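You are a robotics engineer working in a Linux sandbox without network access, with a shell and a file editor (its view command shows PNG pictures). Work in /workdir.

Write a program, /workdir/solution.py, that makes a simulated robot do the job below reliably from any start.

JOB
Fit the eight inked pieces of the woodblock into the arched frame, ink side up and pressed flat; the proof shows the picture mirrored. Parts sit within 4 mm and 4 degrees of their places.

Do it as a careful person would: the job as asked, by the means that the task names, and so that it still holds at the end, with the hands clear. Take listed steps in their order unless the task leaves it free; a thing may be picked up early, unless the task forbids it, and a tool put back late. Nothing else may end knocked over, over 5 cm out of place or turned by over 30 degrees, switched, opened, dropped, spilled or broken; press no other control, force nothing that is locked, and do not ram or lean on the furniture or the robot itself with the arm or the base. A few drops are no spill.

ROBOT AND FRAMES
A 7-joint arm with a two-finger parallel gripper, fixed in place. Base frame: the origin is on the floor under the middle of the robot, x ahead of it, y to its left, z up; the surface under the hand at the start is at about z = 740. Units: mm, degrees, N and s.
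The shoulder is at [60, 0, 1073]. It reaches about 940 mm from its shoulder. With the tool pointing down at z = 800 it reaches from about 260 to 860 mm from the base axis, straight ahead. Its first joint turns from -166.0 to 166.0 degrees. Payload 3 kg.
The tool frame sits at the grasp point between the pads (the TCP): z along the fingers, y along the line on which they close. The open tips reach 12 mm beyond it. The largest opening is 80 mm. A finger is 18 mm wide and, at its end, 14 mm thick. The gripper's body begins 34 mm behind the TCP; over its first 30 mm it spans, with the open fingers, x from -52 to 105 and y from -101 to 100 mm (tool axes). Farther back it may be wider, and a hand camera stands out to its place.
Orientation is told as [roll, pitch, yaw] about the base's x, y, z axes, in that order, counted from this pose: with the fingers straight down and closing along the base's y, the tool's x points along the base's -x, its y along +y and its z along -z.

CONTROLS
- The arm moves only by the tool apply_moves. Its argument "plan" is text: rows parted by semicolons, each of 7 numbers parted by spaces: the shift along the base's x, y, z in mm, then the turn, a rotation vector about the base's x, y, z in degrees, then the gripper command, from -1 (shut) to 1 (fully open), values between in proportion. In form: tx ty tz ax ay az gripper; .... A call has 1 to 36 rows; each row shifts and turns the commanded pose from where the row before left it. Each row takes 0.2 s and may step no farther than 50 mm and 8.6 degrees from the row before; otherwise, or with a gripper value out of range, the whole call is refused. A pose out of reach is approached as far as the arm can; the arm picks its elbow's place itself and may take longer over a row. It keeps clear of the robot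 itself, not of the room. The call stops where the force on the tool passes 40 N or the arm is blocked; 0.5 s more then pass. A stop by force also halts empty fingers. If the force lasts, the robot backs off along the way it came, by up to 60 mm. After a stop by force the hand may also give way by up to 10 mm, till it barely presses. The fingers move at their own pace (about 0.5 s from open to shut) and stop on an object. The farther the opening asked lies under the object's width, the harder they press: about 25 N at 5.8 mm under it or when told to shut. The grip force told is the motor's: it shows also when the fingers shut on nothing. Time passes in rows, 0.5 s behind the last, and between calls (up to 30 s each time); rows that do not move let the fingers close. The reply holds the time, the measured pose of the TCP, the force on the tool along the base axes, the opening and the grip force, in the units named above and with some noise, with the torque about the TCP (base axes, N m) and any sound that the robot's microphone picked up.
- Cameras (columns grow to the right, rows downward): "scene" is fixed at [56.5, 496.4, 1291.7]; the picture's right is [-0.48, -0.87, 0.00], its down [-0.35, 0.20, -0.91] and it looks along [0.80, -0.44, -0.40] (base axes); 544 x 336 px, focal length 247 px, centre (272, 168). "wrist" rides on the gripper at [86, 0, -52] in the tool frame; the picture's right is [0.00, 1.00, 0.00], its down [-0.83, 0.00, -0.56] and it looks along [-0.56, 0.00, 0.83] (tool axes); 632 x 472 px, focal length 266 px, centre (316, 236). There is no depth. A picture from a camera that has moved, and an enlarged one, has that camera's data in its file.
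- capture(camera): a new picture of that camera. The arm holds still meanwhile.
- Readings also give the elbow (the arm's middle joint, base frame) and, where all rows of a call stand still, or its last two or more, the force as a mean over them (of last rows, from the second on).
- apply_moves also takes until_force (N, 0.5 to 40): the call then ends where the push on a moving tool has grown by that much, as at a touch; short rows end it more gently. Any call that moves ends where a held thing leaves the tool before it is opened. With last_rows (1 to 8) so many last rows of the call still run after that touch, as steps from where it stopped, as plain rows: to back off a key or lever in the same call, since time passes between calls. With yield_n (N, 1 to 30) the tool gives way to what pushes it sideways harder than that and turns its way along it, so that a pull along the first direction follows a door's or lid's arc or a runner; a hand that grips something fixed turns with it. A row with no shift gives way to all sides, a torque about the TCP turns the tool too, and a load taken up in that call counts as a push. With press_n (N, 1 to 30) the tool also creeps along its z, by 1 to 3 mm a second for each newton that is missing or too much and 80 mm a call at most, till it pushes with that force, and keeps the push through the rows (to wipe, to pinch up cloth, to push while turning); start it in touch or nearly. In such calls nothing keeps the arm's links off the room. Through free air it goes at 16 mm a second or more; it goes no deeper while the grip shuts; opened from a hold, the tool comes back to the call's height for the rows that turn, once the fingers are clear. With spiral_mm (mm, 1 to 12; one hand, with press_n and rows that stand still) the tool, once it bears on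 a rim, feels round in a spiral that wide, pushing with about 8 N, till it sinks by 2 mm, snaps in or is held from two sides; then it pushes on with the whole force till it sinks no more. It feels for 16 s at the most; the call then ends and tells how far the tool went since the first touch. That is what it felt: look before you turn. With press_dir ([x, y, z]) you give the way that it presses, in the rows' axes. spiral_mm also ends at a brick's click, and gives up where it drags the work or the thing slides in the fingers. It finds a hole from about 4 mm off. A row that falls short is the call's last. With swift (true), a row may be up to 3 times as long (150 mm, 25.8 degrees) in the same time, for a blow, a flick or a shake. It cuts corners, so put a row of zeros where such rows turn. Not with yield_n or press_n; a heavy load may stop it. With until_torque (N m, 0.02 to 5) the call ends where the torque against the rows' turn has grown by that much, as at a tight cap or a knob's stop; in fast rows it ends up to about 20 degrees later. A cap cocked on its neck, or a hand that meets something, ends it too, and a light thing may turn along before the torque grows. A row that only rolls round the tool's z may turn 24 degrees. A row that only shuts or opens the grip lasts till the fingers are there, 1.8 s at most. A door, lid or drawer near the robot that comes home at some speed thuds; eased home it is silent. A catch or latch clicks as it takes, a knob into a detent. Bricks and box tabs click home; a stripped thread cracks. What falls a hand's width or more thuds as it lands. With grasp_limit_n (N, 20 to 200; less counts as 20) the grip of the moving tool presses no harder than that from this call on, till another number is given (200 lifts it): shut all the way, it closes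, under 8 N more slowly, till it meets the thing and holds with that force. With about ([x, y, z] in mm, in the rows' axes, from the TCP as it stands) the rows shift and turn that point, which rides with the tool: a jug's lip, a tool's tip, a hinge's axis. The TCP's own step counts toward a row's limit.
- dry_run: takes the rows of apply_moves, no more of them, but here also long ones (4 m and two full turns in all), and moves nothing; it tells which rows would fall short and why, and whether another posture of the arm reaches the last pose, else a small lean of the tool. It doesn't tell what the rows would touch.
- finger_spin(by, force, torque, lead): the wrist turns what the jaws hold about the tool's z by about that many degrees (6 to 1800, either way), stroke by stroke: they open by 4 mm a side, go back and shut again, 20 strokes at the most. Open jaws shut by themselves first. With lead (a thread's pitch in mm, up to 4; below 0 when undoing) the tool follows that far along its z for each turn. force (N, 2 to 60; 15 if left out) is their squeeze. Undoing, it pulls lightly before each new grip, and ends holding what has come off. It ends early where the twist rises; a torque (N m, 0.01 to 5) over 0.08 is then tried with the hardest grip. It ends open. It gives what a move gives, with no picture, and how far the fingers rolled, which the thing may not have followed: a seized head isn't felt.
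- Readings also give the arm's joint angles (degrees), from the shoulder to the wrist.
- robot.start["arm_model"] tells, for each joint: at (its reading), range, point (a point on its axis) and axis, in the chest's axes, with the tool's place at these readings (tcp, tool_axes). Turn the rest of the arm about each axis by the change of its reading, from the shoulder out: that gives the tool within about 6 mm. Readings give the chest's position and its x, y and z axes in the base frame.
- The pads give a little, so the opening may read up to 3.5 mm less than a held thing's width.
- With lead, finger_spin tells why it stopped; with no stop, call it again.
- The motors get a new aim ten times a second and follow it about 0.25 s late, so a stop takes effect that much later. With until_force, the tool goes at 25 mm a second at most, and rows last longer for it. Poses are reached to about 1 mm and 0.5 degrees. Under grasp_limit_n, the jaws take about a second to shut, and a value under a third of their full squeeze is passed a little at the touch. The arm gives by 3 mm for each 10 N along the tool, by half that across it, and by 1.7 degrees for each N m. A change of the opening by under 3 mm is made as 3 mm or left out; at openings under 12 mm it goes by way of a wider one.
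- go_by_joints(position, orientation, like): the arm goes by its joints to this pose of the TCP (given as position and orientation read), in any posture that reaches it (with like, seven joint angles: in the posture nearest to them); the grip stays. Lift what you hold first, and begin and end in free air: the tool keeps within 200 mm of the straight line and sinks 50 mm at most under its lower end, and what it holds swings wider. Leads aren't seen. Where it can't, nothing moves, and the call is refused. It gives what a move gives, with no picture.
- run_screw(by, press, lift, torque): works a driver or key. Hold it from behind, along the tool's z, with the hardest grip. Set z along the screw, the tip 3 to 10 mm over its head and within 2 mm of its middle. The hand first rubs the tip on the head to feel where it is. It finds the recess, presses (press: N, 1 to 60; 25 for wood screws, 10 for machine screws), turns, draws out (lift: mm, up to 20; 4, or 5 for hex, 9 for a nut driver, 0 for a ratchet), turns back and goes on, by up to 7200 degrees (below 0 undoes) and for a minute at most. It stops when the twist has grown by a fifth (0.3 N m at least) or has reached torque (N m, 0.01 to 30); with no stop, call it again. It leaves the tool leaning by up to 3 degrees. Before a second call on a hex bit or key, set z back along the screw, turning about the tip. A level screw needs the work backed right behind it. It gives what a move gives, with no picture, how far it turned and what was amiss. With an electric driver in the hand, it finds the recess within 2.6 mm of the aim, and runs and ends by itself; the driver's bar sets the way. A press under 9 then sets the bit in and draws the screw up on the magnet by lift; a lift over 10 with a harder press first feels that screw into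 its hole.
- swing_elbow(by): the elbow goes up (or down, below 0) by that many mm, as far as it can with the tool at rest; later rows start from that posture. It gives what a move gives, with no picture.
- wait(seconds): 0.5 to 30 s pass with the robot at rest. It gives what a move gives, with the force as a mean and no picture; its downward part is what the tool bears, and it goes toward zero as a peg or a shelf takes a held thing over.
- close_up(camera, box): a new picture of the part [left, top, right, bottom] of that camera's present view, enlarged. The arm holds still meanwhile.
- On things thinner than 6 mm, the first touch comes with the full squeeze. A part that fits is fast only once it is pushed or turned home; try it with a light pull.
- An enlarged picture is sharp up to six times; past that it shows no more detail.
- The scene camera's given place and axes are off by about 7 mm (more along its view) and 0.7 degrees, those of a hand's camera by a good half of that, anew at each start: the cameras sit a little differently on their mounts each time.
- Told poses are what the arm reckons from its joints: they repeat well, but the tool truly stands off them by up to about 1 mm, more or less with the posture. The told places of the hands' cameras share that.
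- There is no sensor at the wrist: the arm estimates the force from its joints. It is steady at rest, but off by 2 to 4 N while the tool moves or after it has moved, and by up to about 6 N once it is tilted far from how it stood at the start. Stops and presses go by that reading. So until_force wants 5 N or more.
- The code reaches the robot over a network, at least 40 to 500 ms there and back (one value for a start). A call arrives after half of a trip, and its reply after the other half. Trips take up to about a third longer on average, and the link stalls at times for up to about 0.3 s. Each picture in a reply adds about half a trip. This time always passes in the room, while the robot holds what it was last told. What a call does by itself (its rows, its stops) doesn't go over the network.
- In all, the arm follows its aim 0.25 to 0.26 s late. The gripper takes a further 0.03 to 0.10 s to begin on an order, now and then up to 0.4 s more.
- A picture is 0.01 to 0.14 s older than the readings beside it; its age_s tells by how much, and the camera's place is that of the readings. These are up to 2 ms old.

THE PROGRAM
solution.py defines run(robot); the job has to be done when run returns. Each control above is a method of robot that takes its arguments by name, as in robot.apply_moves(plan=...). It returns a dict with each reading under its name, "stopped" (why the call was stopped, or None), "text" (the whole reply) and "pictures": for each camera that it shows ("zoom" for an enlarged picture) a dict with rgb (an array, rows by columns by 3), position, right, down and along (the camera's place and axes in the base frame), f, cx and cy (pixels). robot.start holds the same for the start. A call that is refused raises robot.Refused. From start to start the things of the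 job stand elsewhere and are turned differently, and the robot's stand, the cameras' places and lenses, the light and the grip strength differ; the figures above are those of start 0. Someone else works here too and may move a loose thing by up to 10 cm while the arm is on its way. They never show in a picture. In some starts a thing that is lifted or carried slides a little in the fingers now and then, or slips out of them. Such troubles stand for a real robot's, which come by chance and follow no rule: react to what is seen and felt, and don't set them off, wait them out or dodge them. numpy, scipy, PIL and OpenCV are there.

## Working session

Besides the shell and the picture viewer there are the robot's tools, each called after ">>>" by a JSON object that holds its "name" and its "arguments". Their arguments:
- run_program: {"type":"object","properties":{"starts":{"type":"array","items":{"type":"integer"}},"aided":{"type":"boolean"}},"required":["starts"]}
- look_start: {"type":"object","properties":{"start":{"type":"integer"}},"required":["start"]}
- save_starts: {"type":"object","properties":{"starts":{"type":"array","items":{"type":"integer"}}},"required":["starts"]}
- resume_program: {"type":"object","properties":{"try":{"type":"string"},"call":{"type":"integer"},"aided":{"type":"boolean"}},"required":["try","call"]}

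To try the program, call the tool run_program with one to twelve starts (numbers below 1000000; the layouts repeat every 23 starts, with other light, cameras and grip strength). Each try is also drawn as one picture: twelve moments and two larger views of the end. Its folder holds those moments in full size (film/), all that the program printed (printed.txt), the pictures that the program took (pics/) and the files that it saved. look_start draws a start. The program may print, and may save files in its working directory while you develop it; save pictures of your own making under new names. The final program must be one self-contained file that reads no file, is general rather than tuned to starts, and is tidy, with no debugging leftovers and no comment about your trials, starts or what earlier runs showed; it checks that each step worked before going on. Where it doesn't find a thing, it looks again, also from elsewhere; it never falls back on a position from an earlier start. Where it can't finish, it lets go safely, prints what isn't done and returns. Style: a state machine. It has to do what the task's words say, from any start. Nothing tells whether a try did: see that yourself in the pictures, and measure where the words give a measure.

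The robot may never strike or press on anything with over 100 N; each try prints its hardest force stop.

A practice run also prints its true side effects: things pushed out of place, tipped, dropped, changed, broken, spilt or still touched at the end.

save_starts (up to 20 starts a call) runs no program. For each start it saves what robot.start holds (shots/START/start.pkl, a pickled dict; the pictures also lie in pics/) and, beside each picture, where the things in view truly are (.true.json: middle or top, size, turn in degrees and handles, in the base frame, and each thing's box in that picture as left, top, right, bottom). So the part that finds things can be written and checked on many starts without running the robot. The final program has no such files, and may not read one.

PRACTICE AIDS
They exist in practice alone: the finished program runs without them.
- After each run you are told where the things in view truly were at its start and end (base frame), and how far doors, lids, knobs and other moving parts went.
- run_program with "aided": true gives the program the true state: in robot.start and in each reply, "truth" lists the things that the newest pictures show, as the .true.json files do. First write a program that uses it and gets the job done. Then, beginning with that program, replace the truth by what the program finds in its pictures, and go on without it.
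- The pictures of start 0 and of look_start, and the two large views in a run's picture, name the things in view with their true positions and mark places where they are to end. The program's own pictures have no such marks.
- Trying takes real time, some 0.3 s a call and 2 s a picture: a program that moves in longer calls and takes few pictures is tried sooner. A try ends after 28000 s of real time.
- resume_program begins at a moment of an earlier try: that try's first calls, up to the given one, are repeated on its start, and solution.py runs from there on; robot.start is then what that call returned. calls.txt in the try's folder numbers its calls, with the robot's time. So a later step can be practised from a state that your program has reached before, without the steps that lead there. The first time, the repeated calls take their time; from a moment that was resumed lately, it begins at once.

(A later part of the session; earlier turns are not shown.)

View /workdir/v/a.png

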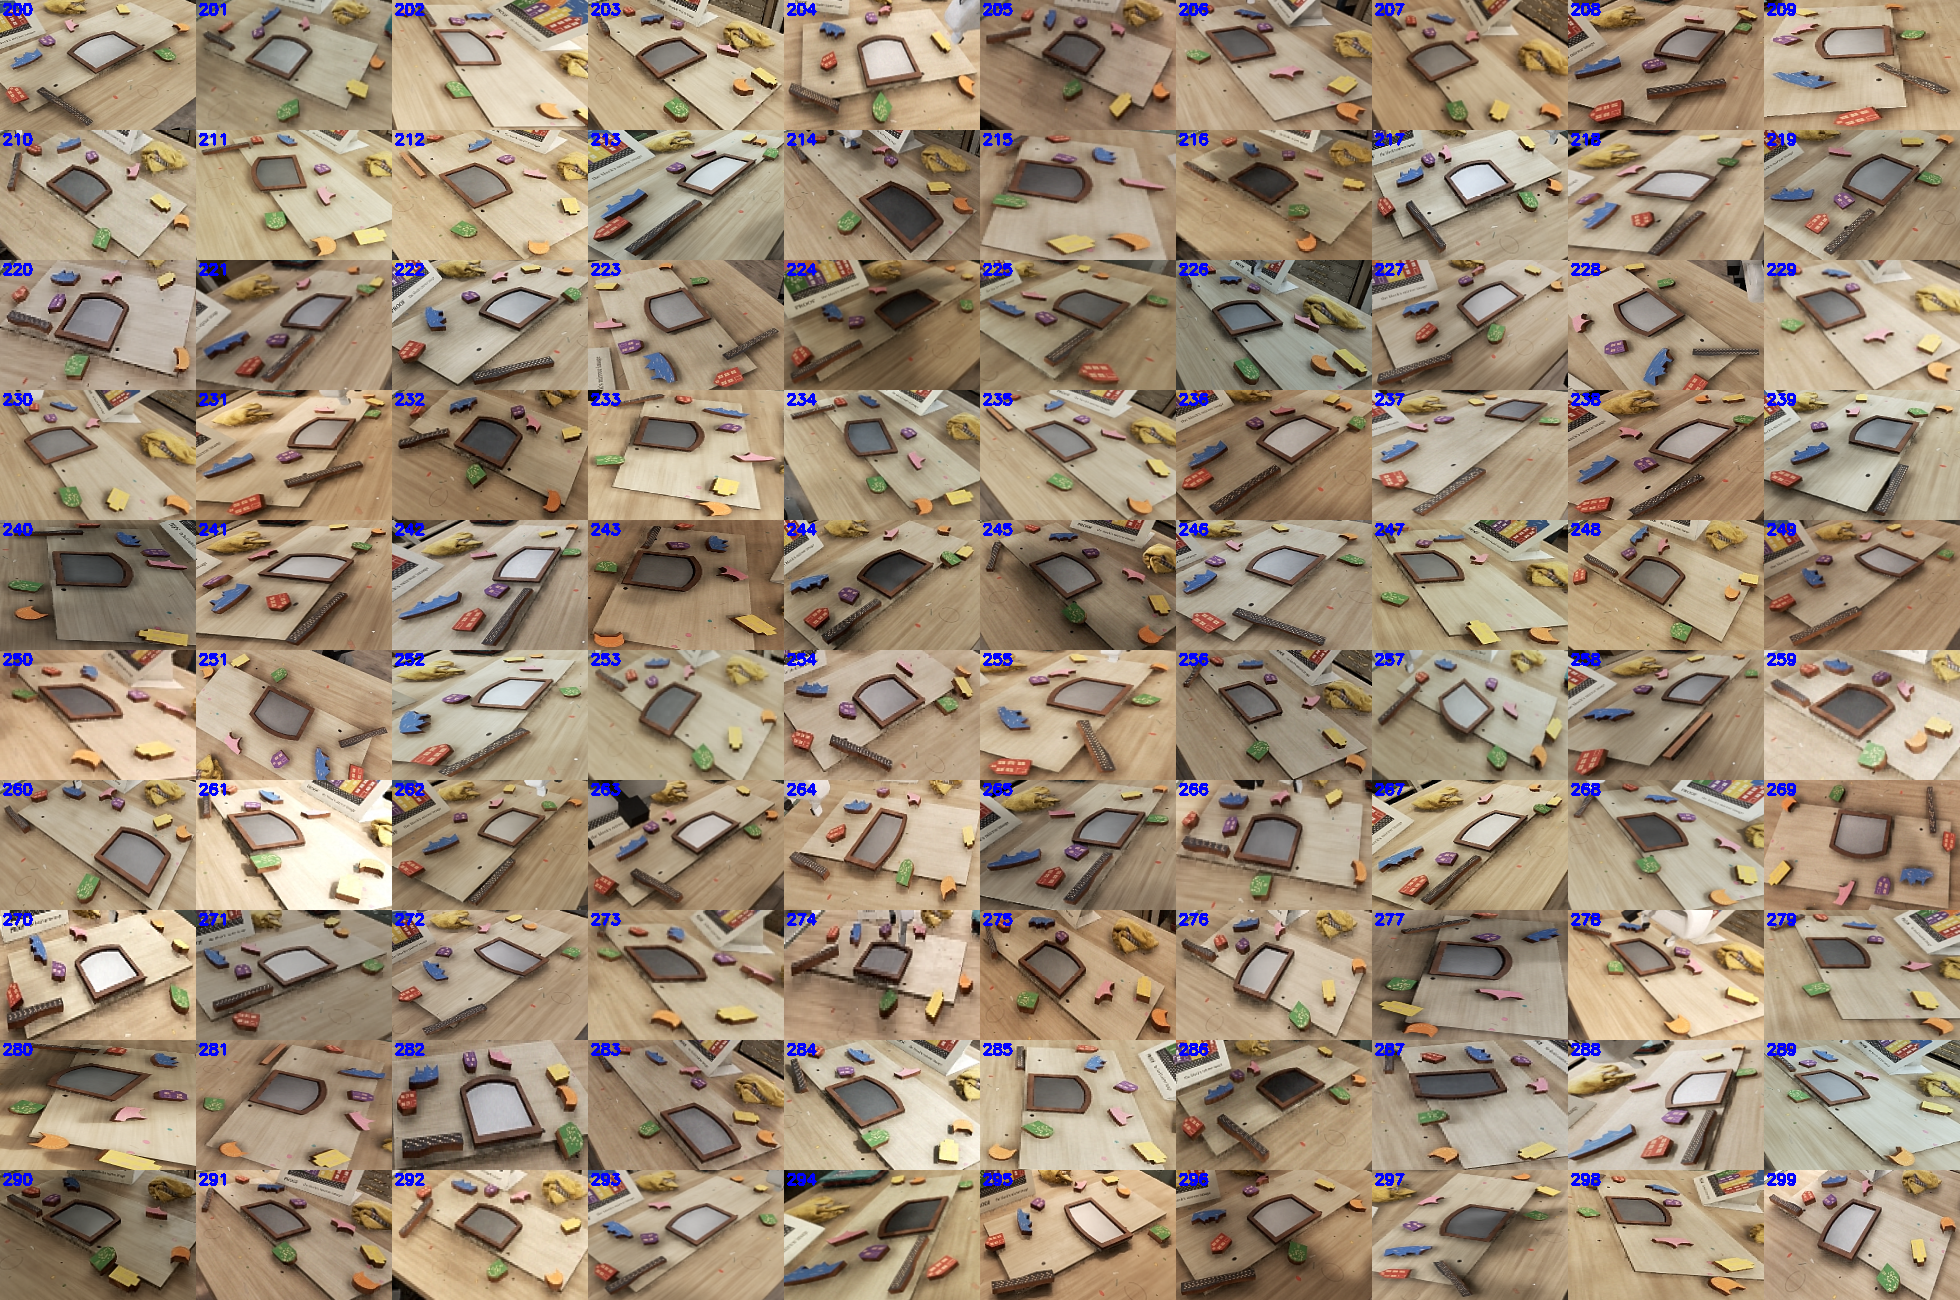

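```bash
cd /workdir && wc -l src/*.py && cat src/p1_model.py src/p2_fit.py
```

```text
  272 src/p1_model.py
  286 src/p2_fit.py
  219 src/p3_find.py
  162 src/p4_arm.py
  152 src/p5_grasp.py
  746 src/p6_job.py
   84 src/z_debug.py
 1921 total
"""Fits the eight inked pieces of the woodblock into their arched frame.

The hand camera finds the frame and the pieces by their outlines. Each piece is
taken near its top, measured again in the fingers, lowered into its place,
pressed flat and checked. Units: mm, degrees, N. Poses are 4 x 4 matrices in the
robot's base frame.
"""
import itertools
from collections import Counter
from dataclasses import dataclass

import cv2
import numpy as np
from scipy import ndimage, optimize, spatial
from scipy.spatial.transform import Rotation

# ------------------------------------------------------------------ the block

# The block as seen from its ink side (the proof, mirrored), counter-clockwise.
ARCH = [(x, 142 - 22 * (x / 100) ** 2) for x in range(100, -101, -25)]
DISC = [(20 + 28 * np.cos(a), 96 + 28 * np.sin(a)) for a in np.linspace(0, np.pi, 9)]
BORDER = [(-100, 0), (100, 0), *ARCH]
OUTLINES = {
    "street": [(-100, 0), (100, 0), (100, 26), (46, 29), (-6, 21), (-52, 21), (-100, 25)],
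    "gabled house": [(-100, 25), (-52, 21), (-52, 76), (-76, 97), (-100, 76)],
    "tree": [(46, 29), (100, 26), (100, 80), (91, 93), (75, 99), (58, 94), (46, 80)],
    "stepped house": [(-52, 21), (-6, 21), (-6, 88), (-17, 88), (-17, 101), (-41, 101),
                      (-41, 88), (-52, 88)],
    "low house": [(-6, 21), (46, 29), (46, 66), (35, 81), (5, 81), (-6, 66)],
    "day sky": [(-100, 77.8), (-97.94, 77.8), (-76, 97), (-54.06, 77.8), (-52, 77.8), (-52, 88),
                (-41, 88), (-41, 101), (-17, 101), (-17, 88), (-6, 88), *DISC[:3:-1],
                (20, 140.9), *ARCH[4:]],
    "evening sky": [(46.33, 82.6), (48.23, 82.6), (58, 94), (75, 99), (91, 93), (98.2, 82.6),
                    (100, 82.6), *ARCH[:4], (20, 140.9), *DISC[4::-1]],
    "sun": [(-6, 68.7), (-4.02, 68.7), (5, 81), (35, 81), (44.02, 68.7), (46, 68.7), (46, 80),
            *DISC, (-6, 88)],
}
# The street's dark ink hardly stands out from its walls, but the light dashes cut into it do.
DASH_PITCH = 10
DASHES = {"street": [(x + 5 * (row % 2), y) for row, y in enumerate((3.85, 8.85, 13.85, 17.85))
                     for x in range(-95, 95, DASH_PITCH)]}
PLAY = 0.3              # each part is cut this far back from the lines above
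THICKNESS = 22.0
CHAMFER = 1.5           # round the pieces' undersides and the frame's mouth
MOUTH_DEPTH = 5.0
RIM_WIDTH = 18.0
FRAME_HEIGHT = 20.0
POCKET_DEPTH = 10.6
BOARD_HEIGHT = 12.0     # the frame and most pieces lie on a board

# ------------------------------------------------------------------- geometry

UP = np.array([0.0, 0.0, 1.0])


def unit(v):
    return v / np.maximum(np.linalg.norm(v, axis=-1, keepdims=True), 1e-12)


def pose_of(position=(0, 0, 0), rotation=np.eye(3)):
    pose = np.eye(4)
    pose[:3, :3], pose[:3, 3] = rotation, position
    return pose


def turn(axis, degrees):
    return Rotation.from_rotvec(unit(np.asarray(axis, float)) * degrees, degrees=True).as_matrix()


def inverse(pose):
    return pose_of(-pose[:3, :3].T @ pose[:3, 3], pose[:3, :3].T)


def apply(pose, points):
    return points @ pose[:3, :3].T + pose[:3, 3]


def shifted(pose, by):
    return pose_of(pose[:3, 3] + by, pose[:3, :3])


def step_between(a, b):
    """The shift and the rotation vector (degrees) that lead from pose a to pose b."""
    spin = Rotation.from_matrix(b[:3, :3] @ a[:3, :3].T).as_rotvec(degrees=True)
    return np.r_[b[:3, 3] - a[:3, 3], spin]


def stepped(pose, step):
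    spin = Rotation.from_rotvec(step[3:], degrees=True).as_matrix()
    return pose_of(pose[:3, 3] + step[:3], spin @ pose[:3, :3])


def distance(a, b):
    """How far two poses lie apart: (mm, degrees)."""
    step = step_between(a, b)
    return np.linalg.norm(step[:3]), np.linalg.norm(step[3:])


def tilt_of(pose):
    return np.degrees(np.arccos(np.clip(pose[2, 2], -1, 1)))


def heading_of(pose):
    return np.degrees(np.arctan2(pose[1, 0] - pose[0, 1], pose[0, 0] + pose[1, 1]))


def levelled(pose, z):
    return pose_of([*pose[:2, 3], z], turn(UP, heading_of(pose)))


def wrapped(degrees, lowest=-180.0):
    return (degrees - lowest) % 360 + lowest


def heights_of(shape, pose):
    return apply(pose, shape.corners)[:, 2]


def at_height(points, z):
    return np.column_stack([points, np.broadcast_to(z, len(points))])


def edge_normals(polygon):
    along = unit(np.roll(polygon, -1, 0) - polygon)
    return np.column_stack([along[:, 1], -along[:, 0]])


def grown(polygon, by):
    after = edge_normals(polygon)
    before = np.roll(after, 1, 0)
    return polygon + by * (before + after) / (1 + (before * after).sum(1))[:, None]


def along_outline(polygon, spacing, margin=0.0):
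    """Evenly spread points of a polygon's outline, with their outward normals."""
    points, normals = [], []
    for a, b, normal in zip(polygon, np.roll(polygon, -1, 0), edge_normals(polygon)):
        length = np.linalg.norm(b - a)
        if length > 2 * margin:
            s = np.linspace(margin, length - margin, int(length / spacing) + 2) / length
            points.append(a + s[:, None] * (b - a))
            normals.append(np.tile(normal, (len(s), 1)))
    return np.vstack(points), np.vstack(normals)


def cross2(a, b):
    return a[..., 0] * b[..., 1] - a[..., 1] * b[..., 0]


def signed_distance(polygon, points):
    """Distance of points from a polygon's outline, negative inside."""
    edge = np.roll(polygon, -1, 0) - polygon
    rel = points[:, None] - polygon
    s = np.clip((rel * edge).sum(2) / (edge * edge).sum(1), 0, 1)
    gap = np.linalg.norm(rel - s[..., None] * edge, axis=2).min(1)
    spans = (rel[..., 1] >= 0) != (rel[..., 1] >= edge[:, 1])
    crossings = (spans & ((cross2(edge, rel) > 0) == (edge[:, 1] > 0))).sum(1)
    return np.where(crossings % 2 == 1, -gap, gap)


def moments_of(shape):
    """Area, centroid and covariance of a polygon or of a mask."""
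    m = cv2.moments(shape.astype(np.float32))
    covariance = np.array([[m["mu20"], m["mu11"]], [m["mu11"], m["mu02"]]]) / m["m00"]
    return m["m00"], np.array([m["m10"], m["m01"]]) / m["m00"], covariance


class Prism:
    """A polygon, perhaps with a hole, that reaches from z = -height up to z = 0."""

    def __init__(self, outline, height, hole=None):
        self.outline, self.height, self.hole = np.asarray(outline, float), height, hole
        self.radius = np.linalg.norm(self.outline, axis=1).max()
        self.corners = np.vstack([at_height(self.outline, z) for z in (0, -height)])

    def plan_distance(self, points):
        gap = signed_distance(self.outline, points)
        return gap if self.hole is None else np.maximum(gap, -signed_distance(self.hole, points))

    def clearance(self, points):
        """About how far points lie from the solid, negative inside."""
        above = np.maximum(points[:, 2], -self.height - points[:, 2])
        return np.maximum(self.plan_distance(points[:, :2]), above)

    def hides(self, eye, points):
        """Which lines of sight from the eye to the points pass through the solid."""
        ray = points - eye
        dz = np.where(abs(ray[:, 2]) < 1e-9, 1e-9, ray[:, 2])
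        t = np.sort([-eye[2] / dz, (-self.height - eye[2]) / dz], axis=0)
        first, last = np.maximum(t[0], 0), np.minimum(t[1], 1 - 1 / np.linalg.norm(ray, axis=1))
        start = eye[:2] + ray[:, :2] * first[:, None]
        span = (ray[:, :2] * (last - first)[:, None])[:, None]
        hidden = self.plan_distance(start) < 0
        for loop in (self.outline, self.hole):
            if loop is not None:
                edge, rel = np.roll(loop, -1, 0) - loop, loop - start[:, None]
                det = cross2(span, edge) + 1e-12
                a, b = cross2(rel, edge) / det, cross2(rel, span) / det
                hidden |= ((a > 0) & (a < 1) & (b > 0) & (b < 1)).any(1)
        return hidden & (last > first)


# The guises of an edge: one of its faces is seen, both are, or both are with the ink down.
OUTLINE, CREASE, REAR_CREASE = 1, 2, 4


class Shape(Prism):
    """A prism with sample points on the edges that a camera can find.

    Each point has the normals of the two faces that meet there, and says in which
    guise it serves a rough fit (by colours) and a fine one (by sharp changes).
    """

    def __init__(self, outline, height, hole=None, chamfer=0.0):
        super().__init__(outline, height, hole)
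        self.core = Prism(outline, height - chamfer, hole)      # what may hide its own edges
        self.points, self.tangents, self.face_a, self.face_b, self.dashes = np.zeros((5, 0, 3))
        self.rough, self.fine = np.zeros((2, 0), int)

    def add_edges(self, points, tangents, face_a, face_b, rough=0, fine=OUTLINE):
        for name, rows in (("points", points), ("tangents", tangents),
                           ("face_a", face_a), ("face_b", face_b)):
            rows = np.broadcast_to(rows, points.shape)
            setattr(self, name, np.vstack([getattr(self, name), rows]))
        self.rough = np.r_[self.rough, np.full(len(points), rough)]
        self.fine = np.r_[self.fine, np.full(len(points), fine)]

    def add_ring(self, polygon, z, face_a, face_b, spacing, **guises):
        """An edge round a polygon; the faces' normals are given as (outward, upward)."""
        points, normals = along_outline(polygon, spacing, margin=1.2)
        faces = [unit(at_height(normals * out, up)) for out, up in (face_a, face_b)]
        self.add_edges(at_height(points, z), np.cross(UP, at_height(normals, 0)), *faces, **guises)


def piece_shape(name):
    """The shape of a piece about the centroid of its ink face, and its home in the frame."""
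    outline = grown(np.array(OUTLINES[name], float), -PLAY)
    centre = moments_of(outline)[1]
    shape = Shape(outline - centre, THICKNESS, chamfer=CHAMFER)
    shape.add_ring(shape.outline, 0, (0, 1), (1, 0), 1.5,
                   rough=OUTLINE | CREASE, fine=OUTLINE | CREASE)
    shape.add_ring(shape.outline, CHAMFER - THICKNESS, (1, 0), (1, -1), 3,
                   fine=OUTLINE | REAR_CREASE)
    shape.add_ring(grown(shape.outline, -CHAMFER), -THICKNESS, (1, -1), (0, -1), 3)
    normals = at_height(edge_normals(shape.outline), 0)
    heights = np.linspace(4 - THICKNESS, -2, 5)
    for corner, before, after in zip(shape.outline, np.roll(normals, 1, 0), normals):
        if cross2(before, after) > 0:
            shape.add_edges(at_height(np.tile(corner, (5, 1)), heights), UP, before, after)
    shape.dashes = at_height(np.reshape(DASHES.get(name, ()), (-1, 2)) - centre, 0)
    shape.home = pose_of([*(centre - FRAME_MIDDLE), THICKNESS - POCKET_DEPTH])
    return shape


def frame_shape():
    """The shape of the frame about its middle at the rim's height."""
    border = np.array(BORDER, float) - FRAME_MIDDLE
    wall, slope = grown(border, PLAY), (-MOUTH_DEPTH, CHAMFER)
    shape = Shape(grown(border, RIM_WIDTH), FRAME_HEIGHT, hole=grown(wall, CHAMFER))
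    shape.add_ring(shape.outline, 0, (0, 1), (1, 0), 3, rough=OUTLINE, fine=OUTLINE | CREASE)
    shape.add_ring(shape.outline, -FRAME_HEIGHT, (1, 0), (0, -1), 3, rough=OUTLINE)
    shape.add_ring(shape.hole, 0, (0, 1), slope, 3, rough=OUTLINE, fine=OUTLINE | CREASE)
    shape.add_ring(wall, -MOUTH_DEPTH, slope, (-1, 0), 3, rough=OUTLINE)
    # The floor mirrors the walls, which blurs its edge.
    shape.add_ring(wall, -POCKET_DEPTH, (0, 1), (-1, 0), 3, rough=CREASE, fine=0)
    return shape


FRAME_MIDDLE = np.array([0.0, 71.0])
FRAME = frame_shape()
PIECES = {name: piece_shape(name) for name in OUTLINES}
SHAPES = {"frame": FRAME, **PIECES}
# ------------------------------------------------------- pictures and fitting

FINGER_WIDTH, FINGER_TIP = 18.0, 12.0
PALM = -34.0            # the gripper's body begins here on the tool's z
EDGE_ON = 0.25          # seen more flatly than this, ink cannot be told from back
POINT_WEIGHT = 0.1      # neighbouring points of an edge err alike, so each counts for little

# How far a thing is likely to lie from where it is expected, see fit().
FREE = (15, 15, 15, 10, 10, 10)
RESTING = (15, 15, 15, 0.3, 0.3, 10)
LEVEL = (5, 5, 0.3, 0.1, 0.1, 3)
NEAR = (5, 5, 5, 3, 3, 3)


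def hand_solids(tool, opening):
    """The fingers and the palm, a little enlarged, as (prism, pose) pairs."""
    finger = np.array([(-1, 14), (-1, -14), (8, -45), (42, -45), (38, -28), (18, -6), (16, 14)])
    finger = finger + (opening / 2, 0)
    sideways = np.array([[0, 0, 1], [1, 0, 0], [0, 1, 0]])
    solids = [(Prism(finger * (side, 1), 26), tool @ pose_of([13, 0, 0], sideways))
              for side in (1, -1)]
    palm = Prism([(-52, -101), (34, -101), (34, 101), (-52, 101)], 60)
    return solids + [(palm, tool @ pose_of([0, 0, PALM + 3]))]


def log_colour(rgb):
    """Redness, yellowness and brightness, each as a logarithm."""
    r, g, b = np.moveaxis(np.log(np.maximum(rgb, 0) + 8), -1, 0)
    return np.stack([r - g, g - b, (r + g + b) / 3], -1)


def table_colour(rgb):
    colours = log_colour(rgb[::4, ::4]).reshape(-1, 3)
    woody = ((colours > (-0.02, 0.03, 4.0)) & (colours < (0.32, 0.45, 9.0))).all(1)
    return np.median(colours[woody], 0) if woody.mean() > 0.05 else np.array([0.14, 0.2, 4.9])


class View:
    """A picture of the hand camera, with the pose of the tool that took it."""

    def __init__(self, picture, tool, mount, opening):
        self.rgb = np.asarray(picture["rgb"], np.float32)
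        self.table = table_colour(self.rgb)
        self.f = picture["f"]
        self.centre = np.array([picture["cx"], picture["cy"]]) - 0.5
        self.size = np.array(self.rgb.shape[1::-1])
        self.tool, self.mount = tool, mount
        self.hand = hand_solids(tool, opening)

    @property
    def pose(self):
        return self.tool @ self.mount

    @property
    def eye(self):
        return self.pose[:3, 3]

    def project(self, points):
        local = apply(inverse(self.pose), points)
        return local[..., :2] / np.maximum(local[..., 2:], 1) * self.f + self.centre

    def rays(self, pixels):
        return unit(at_height((pixels - self.centre) / self.f, 1)) @ self.pose[:3, :3].T

    def planes(self, pixels, along):
        """The normals of the planes through the eye and lines of the picture."""
        return unit(np.cross(self.rays(pixels), self.rays(pixels + along)))

    def mm_per_px(self, points):
        return apply(inverse(self.pose), points)[..., 2] / self.f

    def tolerance(self, points):
        """How many pixels beside these points their images may lie."""
        return np.maximum(0.8, 0.35 / self.mm_per_px(points))

    def facing(self, pose):
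        """The cosine of the angle under which the top of a thing in this pose is seen."""
        return pose[:3, 2] @ unit(self.eye - pose[:3, 3])

    def sample(self, pixels, image=None):
        image = self.rgb if image is None else image
        return cv2.remap(image, pixels.astype(np.float32), None, cv2.INTER_LINEAR,
                         borderMode=cv2.BORDER_REPLICATE)

    def sees(self, points, solids=()):
        pixels = self.project(points)
        seen = ((pixels > 3) & (pixels < self.size - 4)).all(1)
        for solid, pose in (*self.hand, *solids):
            back = inverse(pose)
            seen[seen] = ~solid.hides(apply(back, self.eye), apply(back, points[seen]))
        return seen


class EdgeProbe:
    """The edge points of a shape that a view shows, each with a search line across it."""

    def __init__(self, view, shape, pose, solids, rough=False):
        rotation = pose[:3, :3]
        points = apply(pose, shape.points)
        sight = unit(view.eye - points)
        a, b = ((faces @ rotation.T * sight).sum(1) for faces in (shape.face_a, shape.face_b))
        crease = CREASE if pose[2, 2] > -0.6 else 0 if rough else REAR_CREASE
        guise = np.where(a * b < 0, OUTLINE, np.where(np.minimum(a, b) > 0, crease, 0))
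        use = guise & (shape.rough if rough and view.facing(pose) > 0.15 else shape.fine) > 0
        self.wanted = use.sum()
        use[use] = view.sees(points[use], [(shape.core, pose), *solids])
        self.view, self.points, self.rough = view, points[use], rough
        self.trust = np.where((guise & shape.rough)[use] > 0, 1.0, 0.4)
        self.telling = (guise & (shape.rough | OUTLINE))[use] > 0       # the others may not show
        # A chamfer may be as dark as the shadow beyond it; then its inner edge shows instead.
        chamfered = ((shape.fine & REAR_CREASE > 0) & (b > 0))[use]
        self.leeway = chamfered * CHAMFER / view.mm_per_px(self.points)
        self.pixels = view.project(self.points)
        if abs(view.facing(pose)) < EDGE_ON:        # points that fall together count once
            cells = self.pixels * view.mm_per_px(pose[:3, 3]) // 4
            self.telling &= np.isin(range(len(cells)), np.unique(cells, True, axis=0)[1])
        self.along, outward = (view.project(self.points + 0.2 * way[use] @ rotation.T) - self.pixels
                               for way in (shape.tangents, shape.face_b))
        self.along = unit(self.along)
        self.across = self.along[:, ::-1] * (1, -1)
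        self.across *= np.where((outward * self.across).sum(1) < 0, -1, 1)[:, None]

    def profiles(self, offsets):
        line = self.pixels[:, None] + self.across[:, None] * offsets[:, None]
        return np.mean([self.view.sample(line + self.along[:, None] * s) for s in (-1, 0, 1)], 0)

    def by_colours(self, reach):
        """Where each line passes from the shape's colours to those around it."""
        s = np.linspace(-1.5, 1.5, 37)
        offsets = s * reach
        cells = (log_colour(self.profiles(offsets)) + (1.0, 1.0, -2)) * (11, 11, 7)
        cells = np.ravel_multi_index(np.moveaxis(cells.astype(int), -1, 0), (28,) * 3, mode="clip")
        shares = []
        for weight in (np.clip(-s, 0, 1), np.clip(s, 0, 1)):
            counts = np.bincount(cells.ravel(), np.tile(weight, len(cells)), 28 ** 3)
            shares.append(ndimage.gaussian_filter(counts.reshape((28,) * 3), 0.7).ravel()[cells])
        inside = (shares[0] - shares[1]) / (shares[0] + shares[1] + 1e-6)
        gain = ndimage.correlate1d(inside, np.r_[np.ones(6), 0, -np.ones(6)] / 12, axis=1)
        best = (gain - 0.1 * s ** 2)[:, 6:-6].argmax(1) + 6
        return offsets[best], gain[np.arange(len(best)), best] > 0.25

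    def by_gradient(self, reach):
        """Where the sharpest change of colour lies on each line, to a fraction of a pixel."""
        offsets = np.arange(-reach - 3, reach + 3.01, 0.5)
        profiles = self.profiles(offsets)
        slope = np.linalg.norm(ndimage.gaussian_filter1d(profiles, 1.4, 1, order=1), axis=2) * 2
        left, middle, right = slope[:, 4:-6], slope[:, 5:-5], slope[:, 6:-4]
        offsets = offsets[5:-5]
        peaks = np.where((middle >= left) & (middle > right), middle, 0)
        best = (peaks * np.exp(-0.5 * (offsets / reach) ** 2)).argmax(1)
        pick = np.arange(len(best)), best
        bend = np.minimum(left[pick] - 2 * middle[pick] + right[pick], -1e-6)
        found = peaks[pick] > 1.5 + 0.025 * profiles.mean((1, 2))
        offsets = offsets[best] + np.where(found, 0.25 * (left[pick] - right[pick]) / bend, 0)
        return offsets - np.clip(offsets, -self.leeway, 0), found

    def clues(self, reach):
        """Rows of (point, normal of a plane through the eye in which it is seen, trust)."""
        offsets, found = (self.by_colours if self.rough else self.by_gradient)(reach)
        planes = self.view.planes(self.pixels + self.across * offsets[:, None], self.along)
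        return np.column_stack([self.points, planes, self.trust])[found]

    def hits(self):
        """Rows of (the picture has the point where it should be, the point must show)."""
        offsets, found = self.by_gradient(2.5)
        return np.c_[found & (abs(offsets) < self.view.tolerance(self.points)), self.telling]


class DashProbe:
    """The dashes in a shape's ink that a view shows, and the light spot that lies nearest each."""

    WORTH = 12          # of a dash, in edge points
    PATCH = np.mgrid[-4.5:4.6:0.5, -2:2.1:0.25, :1].reshape(3, -1).T

    def __init__(self, view, shape, pose, solids):
        dashes = shape.dashes[view.sees(apply(pose, shape.dashes), solids)
                              & (view.facing(pose) > 0.4)]
        self.view, self.points, self.wanted = view, apply(pose, dashes), 0
        if len(dashes):
            light = view.sample(view.project(apply(pose, dashes[:, None] + self.PATCH))).mean(2)
            ground, peak = np.percentile(light, (40, 100), axis=1, keepdims=True)
            weight = np.maximum(light - 0.6 * ground - 0.4 * peak, 1e-6)
            spots = dashes + weight @ self.PATCH / weight.sum(1, keepdims=True)
            self.pixels = view.project(apply(pose, spots))
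            self.found = (peak > 1.4 * ground + 5)[:, 0] & ((weight > 0.01).mean(1) < 0.35)

    def clues(self, _):
        return np.vstack([np.column_stack([self.points, self.view.planes(self.pixels, way),
                                           np.full(len(self.points), self.WORTH)])[self.found]
                          for way in np.eye(2)])

    def hits(self):
        miss = np.linalg.norm(self.pixels - self.view.project(self.points), axis=1)
        hits = self.found & (miss < self.view.tolerance(self.points))
        return np.repeat(np.c_[hits, np.ones_like(hits)], self.WORTH, axis=0)


@dataclass
class Fit:
    pose: np.ndarray
    match: float = 0.0      # the share of the visible edges and dashes that the picture bears out
    seen: float = 0.0       # the share of the edges that nothing hides
    support: float = 0.0    # like match, but also of the faint edges, which need not show

    def good(self, match=0.7, seen=0.3):
        return self.match >= match and self.seen >= seen


def best_of(fits):
    return max(fits, key=lambda found: found.match)


def probes_of(parts, pose, view, solids, rough=False):
    placed, probes = [(shape, pose @ offset) for shape, offset in parts], []
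    for i, (shape, at) in enumerate(placed):
        others = [*solids, *placed[:i], *placed[i + 1:]]
        probes.append(EdgeProbe(view, shape, at, others, rough))
        if len(shape.dashes) and not rough:
            probes.append(DashProbe(view, shape, at, others))
    return probes


def judge(parts, pose, view, solids=()):
    """How well a view bears out a rigid group of (shape, relative pose) parts in a pose."""
    probes = probes_of(parts, pose, view, solids)
    rows = [probe.hits() for probe in probes if len(probe.points)]
    hits, telling = np.vstack([(False, True), *rows]).T
    shown, wanted = np.sum([(len(probe.points), probe.wanted) for probe in probes if probe.wanted]
                           + [(0, 1)], axis=0)
    return Fit(pose, hits[telling].mean(), shown / wanted, hits.mean())


def counted_off(shape, pose, view, solids):
    """The pose, or that one dash further either way if the ends of the rows speak for it."""
    def votes(shift):
        probe = DashProbe(view, shape, pose @ pose_of([shift, 0, 0]), solids)
        hits = probe.hits()[::probe.WORTH, 0] if len(probe.points) else np.zeros(0)
        return (2 * hits - 1).sum() - 2.5 * bool(shift)

    return pose @ pose_of([max((0, -DASH_PITCH, DASH_PITCH), key=votes), 0, 0])


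def fit(parts, pose, view, give, slack, solids=(), anchor=None):
    """Lays a rigid group of (shape, relative pose) parts on what a view shows.

    The pose may be off by slack mm at first. give tells how far it is likely to lie
    from the anchor pose: mm along the base's axes, and degrees about them.
    """
    anchor = pose if anchor is None else anchor
    stiffness = np.diag(1 / np.square(give))
    slack_px = slack * view.f / np.linalg.norm(pose[:3, 3] - view.eye)
    rough = [r for r in slack_px * np.array([1, 1, 0.7, 0.5, 0.35, 0.25, 0.15]) if r > 2.5]
    for stage, reach in enumerate(rough + [2.5, 2.0, 1.5]):
        is_rough = stage < len(rough)
        clues = [probe.clues(reach) for probe in probes_of(parts, pose, view, solids, is_rough)
                 if len(probe.points) > 5]
        if sum(map(len, clues)) < 15:
            return Fit(pose)
        points, normals, trust = np.hsplit(np.vstack(clues), (3, 6))
        local = apply(inverse(pose), points)
        noise = view.mm_per_px(points) * reach * (0.3 if is_rough else 0.2)
        for _ in range(5):
            points = apply(pose, local)
            miss = (normals * (points - view.eye)).sum(1)
            weight = POINT_WEIGHT * trust[:, 0] / (noise ** 2 + miss ** 2)
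            slope = np.hstack([normals, np.radians(np.cross(points - pose[:3, 3], normals))])
            pull = stiffness @ step_between(pose, anchor) - slope.T @ (weight * miss)
            pose = stepped(pose, np.linalg.solve(slope.T * weight @ slope + stiffness, pull))
    if len(parts[0][0].dashes):
        pose = counted_off(parts[0][0], pose, view, solids)
    return judge(parts, pose, view, solids)


def best_fit(parts, pose, view, solids=(), give=FREE):
    """The best of some fits that begin at a pose, or a little nearer to the eye or farther."""
    sight, best = unit(pose[:3, 3] - view.eye), Fit(pose)
    for slack, depth in ((2, 0), (0, 0), (4, 0), (4, -7), (4, 7), (7, 0)):
        found = fit(parts, shifted(pose, depth * sight), view, give, slack, solids, anchor=pose)
        best = best_of([best, found])
        if best.match > 0.88:
            break
    return best


def alone(shape):
    return [(shape, np.eye(4))]
```

```bash
cd /workdir && cat src/p3_find.py src/p4_arm.py
```

```text
# -------------------------------------------------------------- finding things

# Colours as log_colour gives them, less the colour of the bare table.
COLOURS = {
    "street": (-0.06, -0.17, -0.70), "gabled house": (0.78, -0.02, -0.40),
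    "tree": (-0.53, 0.34, -0.40), "stepped house": (0.02, 0.50, 0.10),
    "low house": (0.28, -0.66, -0.30), "day sky": (-0.46, -0.59, -0.25),
    "evening sky": (0.30, -0.25, 0.15), "sun": (0.37, 0.42, -0.05),
    "dark wood": (0.35, 0.20, -0.95), "light wood": (0.24, 0.12, -0.20),
}
# The same of the light inks where sunlight falls on them.
GLARING = {"stepped house": (-0.09, 0.22, 0.35), "sun": (0.10, 0.23, 0.25),
           "evening sky": (0.16, -0.20, 0.35)}
WOOD = "wood"           # of the frame, and of the pieces' walls and backs
WALL, INK, BACK, FLOOR = 1, 2, 3, 4     # the parts of a sketch
FALLEN = 45.0           # a piece that leans more than this is not taken by its walls
UPSIDE_DOWN = pose_of([0, 0, -THICKNESS], turn((0, 1, 0), 180))


def colour_shares(rgb, table):
    """For each pixel, how likely it is to show each of the COLOURS."""
    colours = log_colour(rgb) - table
    spread = np.array([0.07, 0.07, 0.3], np.float32)
    scaled = (colours / spread).astype(np.float32)

    def likeness_to(colour):
        axis = np.array(colour, np.float32) / spread
        strength = np.clip(scaled @ axis / (axis @ axis), 0.65, 1.25)
        return np.exp(-0.5 * ((scaled - strength[..., None] * axis) ** 2).sum(-1))

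    light = colours[..., 2].astype(np.float32)
    likeness = {name: likeness_to(colour) for name, colour in COLOURS.items()}
    for name, colour in GLARING.items():
        likeness[name] += likeness_to(colour) * np.clip(light / 0.1 - 0.7, 0, 1)
    # The street is as grey as a shadow; its light dashes tell it from one.
    ground = cv2.morphologyEx(light, cv2.MORPH_OPEN, np.ones((4, 4)))
    dashes = cv2.medianBlur(cv2.blur(light - ground, (3, 3)), 5)
    grey = np.exp(-0.5 * (((colours[..., :2] - (-0.02, -0.1)) / 0.09) ** 2).sum(-1))
    likeness["street"] = 5 * grey * np.clip(dashes / 0.06 - 0.7, 0, 1) * np.clip(-4 * ground, 0, 1)
    total = sum(likeness.values()) + np.exp(-0.5 * ((scaled * (1, 1, 0.5)) ** 2).sum(-1)) + 0.01
    # Where the red channel is burnt out, orange looks yellow.
    likeness["sun"] += likeness["stepped house"] * (rgb[..., 0] > 247)
    likeness[WOOD] = likeness.pop("dark wood") + likeness.pop("light wood")
    return {name: (value / total).astype(np.float32) for name, value in likeness.items()}


def carved(shape, pose, view):
    """Whether the face that a piece would show in this pose has fine, pale lines in it."""
    ticks = np.arange(-30, 30, 0.75)
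    grid = np.dstack(np.meshgrid(ticks, ticks, 0 if view.facing(pose) > 0 else -THICKNESS))
    points = grid.reshape(-1, 3)
    inner = (shape.plan_distance(points[:, :2]) < -3) & view.sees(apply(pose, points))
    paleness = -log_colour(view.sample(view.project(apply(pose, grid))))[..., :2].sum(-1)
    lines = ndimage.white_tophat(ndimage.gaussian_filter(paleness, 0.8), 7)
    return (lines.ravel()[inner] > 0.08).sum() > 0.08 * inner.sum()


class Chart:
    """A view redrawn as a square map of a level round a centre, sorted by colours."""

    STEP = 1.5

    def __init__(self, view, centre, half):
        self.view, self.centre = view, np.asarray(centre, float)
        self.middle = int(half / self.STEP)
        ticks = np.arange(-self.middle, self.middle + 1) * self.STEP
        grid = np.dstack(np.meshgrid(ticks, ticks, 0.0)) + self.centre
        blur = max(0.3, 0.35 * self.STEP * view.f / np.linalg.norm(self.centre - view.eye))
        rgb = view.sample(view.project(grid), cv2.GaussianBlur(view.rgb, (0, 0), blur))
        coarse = grid[::4, ::4]
        seen = view.sees(coarse.reshape(-1, 3)).reshape(coarse.shape[:2])
        self.seen = np.kron(seen, np.ones((4, 4), np.float32))[:len(ticks), :len(ticks)]
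        self.shares = colour_shares(rgb, view.table)

    def place_of(self, column, row):
        return self.centre + np.array([column - self.middle, row - self.middle, 0]) * self.STEP

    def unexplained(self, solids):
        """Where the chart is seen, and no known thing shows its wood."""
        known = np.zeros(self.seen.shape, bool)
        for solid in solids:
            known |= np.isin(self.sketch(*solid, self.middle), (WALL, BACK))
        return self.seen * ~ndimage.binary_dilation(known)

    def patches(self, colour, shape, solids):
        """The middles of a colour's patches that are about as big as the shape, best first."""
        # The table looks much like wood where it lies in shade.
        seen, sure = (self.unexplained(solids), 0.78) if colour == WOOD else (self.seen, 0.5)
        mask = (self.shares[colour] * seen > sure).astype(np.uint8)
        mask = cv2.morphologyEx(mask, cv2.MORPH_CLOSE, np.ones((3, 3)))
        labels, _ = ndimage.label(ndimage.binary_opening(mask, np.ones((5, 5))))
        wanted = np.linalg.eigvalsh(moments_of(shape.outline)[2])
        found = []
        for label, box in enumerate(ndimage.find_objects(labels), 1):
            _, middle, spread = moments_of(labels[box] == label)
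            ratios = np.sqrt(np.linalg.eigvalsh(spread) / wanted) * self.STEP
            if 0.3 < ratios.min() and ratios.max() < 1.7 and 0.2 < ratios.prod() < 1.9:
                place = self.place_of(*middle + (box[1].start, box[0].start))
                found.append((abs(np.log(ratios)).sum(), place))
        return [place for _, place in sorted(found, key=lambda patch: patch[0])]

    def face(self, name, pose):
        """How much of the face that a piece would show in this pose is its ink, and bare wood."""
        face = np.isin(self.sketch(PIECES[name], pose, self.middle), (INK, BACK)) * self.seen
        ink, wood = ((face * self.shares[c]).sum() / max(face.sum(), 1) for c in (name, WOOD))
        # Glare can make ink as pale as wood, but the cuts in it still show.
        if wood > ink and carved(PIECES[name], pose, self.view):
            return ink + wood, 0.0
        return ink, wood

    def shows_face(self, name, pose):
        """Whether a piece shows its ink, or its back, as it would in this pose."""
        facing, (ink, wood) = self.view.facing(pose), self.face(name, pose)
        return abs(facing) < EDGE_ON or (ink > wood) == (facing > 0)

    def sketch(self, shape, pose, reach):
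        """A map of the parts that the shape would show in this pose."""
        eye = self.view.eye

        def drawn(polygon, z):
            rays = apply(pose, at_height(polygon, z)) - eye
            points = (eye + rays * (self.centre[2] - eye[2]) / rays[:, 2:] - self.centre)[:, :2]
            return np.round(points / self.STEP + reach).astype(np.int32)

        top, bottom = drawn(shape.outline, 0), drawn(shape.outline, -shape.height)
        mask = np.zeros((2 * reach + 1,) * 2, np.uint8)
        for wall in np.stack([top, np.roll(top, 1, 0), np.roll(bottom, 1, 0), bottom], 1):
            cv2.fillConvexPoly(mask, wall, WALL)
        if shape.hole is not None:
            cv2.fillPoly(mask, [top], WALL)
            return cv2.fillPoly(mask, [drawn(shape.hole, -POCKET_DEPTH / 2)], FLOOR)
        if self.view.facing(pose) > 0:
            return cv2.fillPoly(mask, [top], INK)
        return cv2.fillPoly(mask, [bottom], BACK)

    def guesses(self, name, stances, solids=(), least=60.0):
        """The (score, pose) pairs, from stances at any heading, that best cover its colours."""
        shape = SHAPES[name]
        reach = min(int((shape.radius + shape.height) / self.STEP), self.middle)
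        wood = (2 * self.shares[WOOD] - 1) * self.unexplained(solids)
        layers = [(wood, np.float32([0, 1, 0, 1, -0.3]))]
        if name in PIECES:
            layers.append(((3 * self.shares[name] - 1) * self.seen, np.float32([0, 0, 1, 0, 0])))
        found, best = [], []
        for stance in stances:
            for heading in np.linspace(0, 360, int(shape.radius * 0.8), endpoint=False):
                pose = pose_of(self.centre, turn(UP, heading)) @ stance
                sketch = self.sketch(shape, pose, reach)
                scores = sum(cv2.matchTemplate(image, weights[sketch], cv2.TM_CCORR)
                             for image, weights in layers if weights[sketch].any())
                _, score, _, (column, row) = cv2.minMaxLoc(scores)
                shift = self.place_of(column + reach, row + reach) - self.centre
                found.append((score, shifted(pose, shift)))
        for score, pose in sorted(found, key=lambda guess: -guess[0]):
            least = max(least, 0.75 * score)
            if score >= least and all(distance(pose, other)[1] > 20 for _, other in best):
                best.append((score, pose))
        return best[:max(5, 2 * len(stances) - 4)]


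def side_stances_of(shape):
    """The ways in which a piece stands on its side, about a chart's centre."""
    hull = shape.outline[spatial.ConvexHull(shape.outline).vertices]
    return [pose_of([0, 0, a @ out - THICKNESS], [np.cross(UP, [*out, 0]), -UP, [*-out, 0]])
            for a, b, out in zip(hull, np.roll(hull, -1, 0), edge_normals(hull))
            if a @ (b - a) < 0 < b @ (b - a)]


def stances_of(shape, crowded):
    """The ways in which a thing can lie about a chart's centre, the likeliest first.

    They come in groups, each with how far over the usual level it is looked for.
    In a crowded place a piece may also lie on other things, or lean steeply.
    """
    def leaning(angle):
        axes = [turn(UP, heading)[:, 0] for heading in range(0, 360, 60)]
        return [pose_of([0, 0, -THICKNESS * angle / 180], turn(axis, angle)) for axis in axes]

    upright = [np.eye(4)]
    if shape is FRAME:
        return [(0, upright)]
    fallen = [UPSIDE_DOWN, *side_stances_of(shape)]
    groups = [(0, upright), (0, leaning(22)), (0, fallen), (15, leaning(158))]
    return groups + crowded * [(33, upright + fallen), (20, leaning(128)), (20, leaning(52))]


def possible(shape, pose, solids):
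    """Whether a piece can lie like this among other things, of which the frame is the first."""
    points = apply(pose, at_height(along_outline(shape.outline, 3)[0], -THICKNESS / 2))
    height = heights_of(shape, pose).min() - heights_of(*solids[0]).min()
    return -BOARD_HEIGHT - 8 < height < 70 and all(
        (solid.clearance(apply(inverse(at), points)) < -1).mean() < 0.25 for solid, at in solids)


def recognise(name, view, near, spread, solids=()):
    """Finds the thing within spread mm of a place in a view; gives its pose, or None."""
    shape, parts, sight = SHAPES[name], alone(SHAPES[name]), unit(view.eye - near)
    crowded = any(np.linalg.norm(at[:3, 3] - near) < solid.radius + 40 for solid, at in solids)
    best, least = Fit(np.eye(4)), 60.0
    for rise, stances in stances_of(shape, crowded):
        chart = Chart(view, near + rise * sight, shape.radius + shape.height + spread)
        for score, pose in chart.guesses(name, stances, solids, least):
            least = max(least, 0.75 * score)
            found = fit(parts, pose, view, FREE, 4, solids)
            if 0.35 < found.match < 0.88:
                steady = fit(parts, pose, view, RESTING, 4, solids)
                found = best_of([found, *(best_fit(parts, start, view, solids)
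                                          for start in (pose, best_of([found, steady]).pose))])
            # Some outlines look much the same from behind.
            if shape is not FRAME and found.good() and not chart.shows_face(name, found.pose):
                found = best_fit(parts, found.pose @ UPSIDE_DOWN, view, solids)
            if shape is FRAME or (found.seen > 0.6 and chart.shows_face(name, found.pose)
                                  and possible(shape, found.pose, solids)):
                best = best_of([best, found])
        if best.match > 0.85:
            break
    # A thing is more easily mistaken where it is fallen or seen edge-on.
    plain = tilt_of(best.pose) < FALLEN and view.facing(best.pose) > EDGE_ON
    return best.pose if best.good(0.7 if plain else 0.8) else None
# --------------------------------------------------------------------- the arm

DOWN = np.diag([-1.0, 1.0, -1.0])       # the tool's axes at orientation 0, 0, 0
FULL_OPENING = 80.0
SMALLEST_STEP = np.array([1, 1, 1, 0.5, 0.5, 0.5])
WRIST_RANGE = (-104.0, 192.0)           # of the hand's heading, counted from straight outward
WRIST_BACK, WRIST_OFFSET, WRIST_REACH = 207.0, 88.0, 712.0


class Interrupted(Exception):
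    """A move was refused or ended early: the hand met something, or lost what it held."""


def hand_rotation(heading, pitch=0.0):
    return turn(UP, heading) @ turn((0, 1, 0), pitch) @ DOWN


def backed_off(tool, by):
    return shifted(tool, -by * tool[:3, 2])


class Arm:
    """Moves the tool to poses, works the jaws and takes pictures."""

    def __init__(self, robot):
        start, camera = robot.start, robot.start["pictures"]["wrist"]
        self.robot, self.reading, self.jaws = robot, start, FULL_OPENING
        self.shoulder = np.add(start["chest position"], start["arm_model"]["point"][0])
        axes = np.column_stack([camera[axis] for axis in ("right", "down", "along")])
        axes = Rotation.from_matrix(axes).as_matrix()
        self.mount = inverse(self.tool) @ pose_of(camera["position"], axes)

    @property
    def tool(self):
        spin = Rotation.from_euler("xyz", self.reading["orientation"], degrees=True)
        return pose_of(self.reading["position"], spin.as_matrix() @ DOWN)

    @property
    def opening(self):
        return self.reading["gripper_width"]

    def polar(self, place):
        """Distance and bearing of a place from the shoulder, in plan."""
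        x, y = place[:2] - self.shoulder[:2]
        return np.hypot(x, y), np.degrees(np.arctan2(y, x))

    def place_at(self, radius, bearing, z):
        return np.r_[self.shoulder[:2] + turn(UP, bearing)[:2, 0] * radius, z]

    def reaches(self, tool):
        """Whether the wrist can be where this pose needs it, and can turn that far."""
        x, y, z = apply(inverse(tool), self.shoulder)
        stretch = np.hypot(np.hypot(x, y) - WRIST_OFFSET, z + WRIST_BACK)
        twist = wrapped(np.degrees(np.arctan2(y, x)), WRIST_RANGE[0])
        return stretch < WRIST_REACH and twist < WRIST_RANGE[1]

    def send(self, steps, **options):
        """Runs rows of steps; tells why they were stopped, if they were."""
        jaws = 2 * self.jaws / FULL_OPENING - 1
        rows = [" ".join(f"{value:.3f}" for value in (*step, jaws)) for step in steps]
        for first in range(0, len(rows), 36):
            plan = "; ".join(rows[first:first + 36])
            try:
                self.reading = self.robot.apply_moves(plan=plan, **options)
            except self.robot.Refused as reason:
                raise Interrupted(reason) from reason
            if self.reading["stopped"]:
                break
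        return self.reading["stopped"]

    def follow(self, *poses, pace=40.0, **options):
        """Goes straight from pose to pose, by pace mm a row at most, and comes to rest."""
        steps, path = [], [self.tool, *poses]
        for a, b in zip(path, path[1:]):
            mm, degrees = distance(a, b)
            count = int(max(mm / pace, degrees / min(pace, 8.4))) + 1
            steps += [step_between(a, b) / count] * count
        stopped = self.send([*steps, np.zeros(6)], **options)
        if stopped:
            raise Interrupted(stopped)

    def rise(self, by, pace=15.0):
        self.follow(shifted(self.tool, by * UP), pace=pace)

    def travel(self, goal, height):
        """Goes round the base, not below a height, turning the hand the way its wrist can."""
        ends = []
        for pose in (self.tool, goal):
            radius, bearing = self.polar(pose[:3, 3])
            upright = pose[:3, :3] @ DOWN
            heading = bearing + wrapped(heading_of(upright) - bearing, np.mean(WRIST_RANGE) - 180)
            lean = Rotation.from_matrix(upright @ turn(UP, -heading)).as_rotvec(degrees=True)
            ends.append(np.r_[radius, bearing, max(pose[2, 3], height), heading, lean])
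        change = ends[1] - ends[0]
        change[1] *= np.radians(max(ends[0][0], ends[1][0]))
        count = int(max(np.linalg.norm(change[:3]) / 38, np.linalg.norm(change[3:]) / 8))
        path = [stepped(pose_of(self.place_at(*way[:3]), hand_rotation(way[3])),
                        np.r_[0, 0, 0, way[4:]]) for way in np.linspace(*ends, count + 2)]
        self.follow(*path, goal)

    @property
    def wound_up(self):
        """Whether the upper arm has turned far about itself, as it may near the base."""
        return abs(self.reading["joint angles"][2]) > 70

    def unwind(self):
        """Takes up the posture with the upper arm straight; the tool stays where it is."""
        like = list(self.reading["joint angles"])
        like[:3], like[4] = (self.polar(self.tool[:3, 3])[1], 10, 0), 0
        try:
            self.reading = self.robot.go_by_joints(position=self.reading["position"], like=like,
                                                   orientation=self.reading["orientation"])
        except self.robot.Refused as reason:
            print(f"The arm keeps its posture: {reason}")

    def settle(self, goal):
        """Gets as near to a pose as the arm's smallest steps allow."""
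        self.follow(goal, pace=15)
        for _ in range(3):
            step = np.round(step_between(self.tool, goal) / SMALLEST_STEP * 0.9) * SMALLEST_STEP
            if not step.any():
                break
            self.follow(stepped(self.tool, step))

    def feel(self, shift, force, pace=1.0):
        """Shifts the tool slowly till it meets a force; gives the length that is left."""
        goal = self.tool[:3, 3] + shift
        count = max(1, round(np.linalg.norm(shift) / pace))
        self.send([np.r_[shift, 0, 0, 0] / count] * count, until_force=force)
        return (goal - self.tool[:3, 3]) @ unit(shift)

    def bear_down(self, force):
        """Presses along the tool, which is in touch, with a force."""
        self.send([np.zeros(6)] * 4, press_n=force)

    def set_jaws(self, opening):
        self.jaws = float(np.clip(opening, 0, FULL_OPENING))
        self.send([np.zeros(6)] * 3)

    def viewpoint(self, target, away, twist=0.0, pitch=25.0):
        """The tool's pose that aims the camera at a target; it leans outward if it must."""
        for lean in np.arange(pitch, -40, -10):
            rotation = hand_rotation(self.polar(target)[1] + twist, lean)
            tool = pose_of(target - rotation @ apply(self.mount, away * UP), rotation)
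            if twist or self.reaches(tool):
                break
        return tool

    def look(self):
        picture = self.robot.capture(camera="wrist")["pictures"]["wrist"]
        return View(picture, self.tool, self.mount, self.opening)

    def look_closer(self, view, target, radius):
        """Enlarges the part of the present view that lies round a target."""
        height = 2 * radius * view.f / apply(inverse(view.pose), target)[2]
        size = view.size * np.clip(height / view.size[1], 1 / 6, 1)
        corner = np.clip(view.project(target) - size / 2, 0, view.size - size)
        box = [int(edge) for edge in (*corner, *(corner + size))]
        picture = self.robot.close_up(camera="wrist", box=box)["pictures"]["zoom"]
        closer = View(picture, self.tool, self.mount, self.opening)
        closer.table = view.table       # it may show too little of the table itself
        return closer
```

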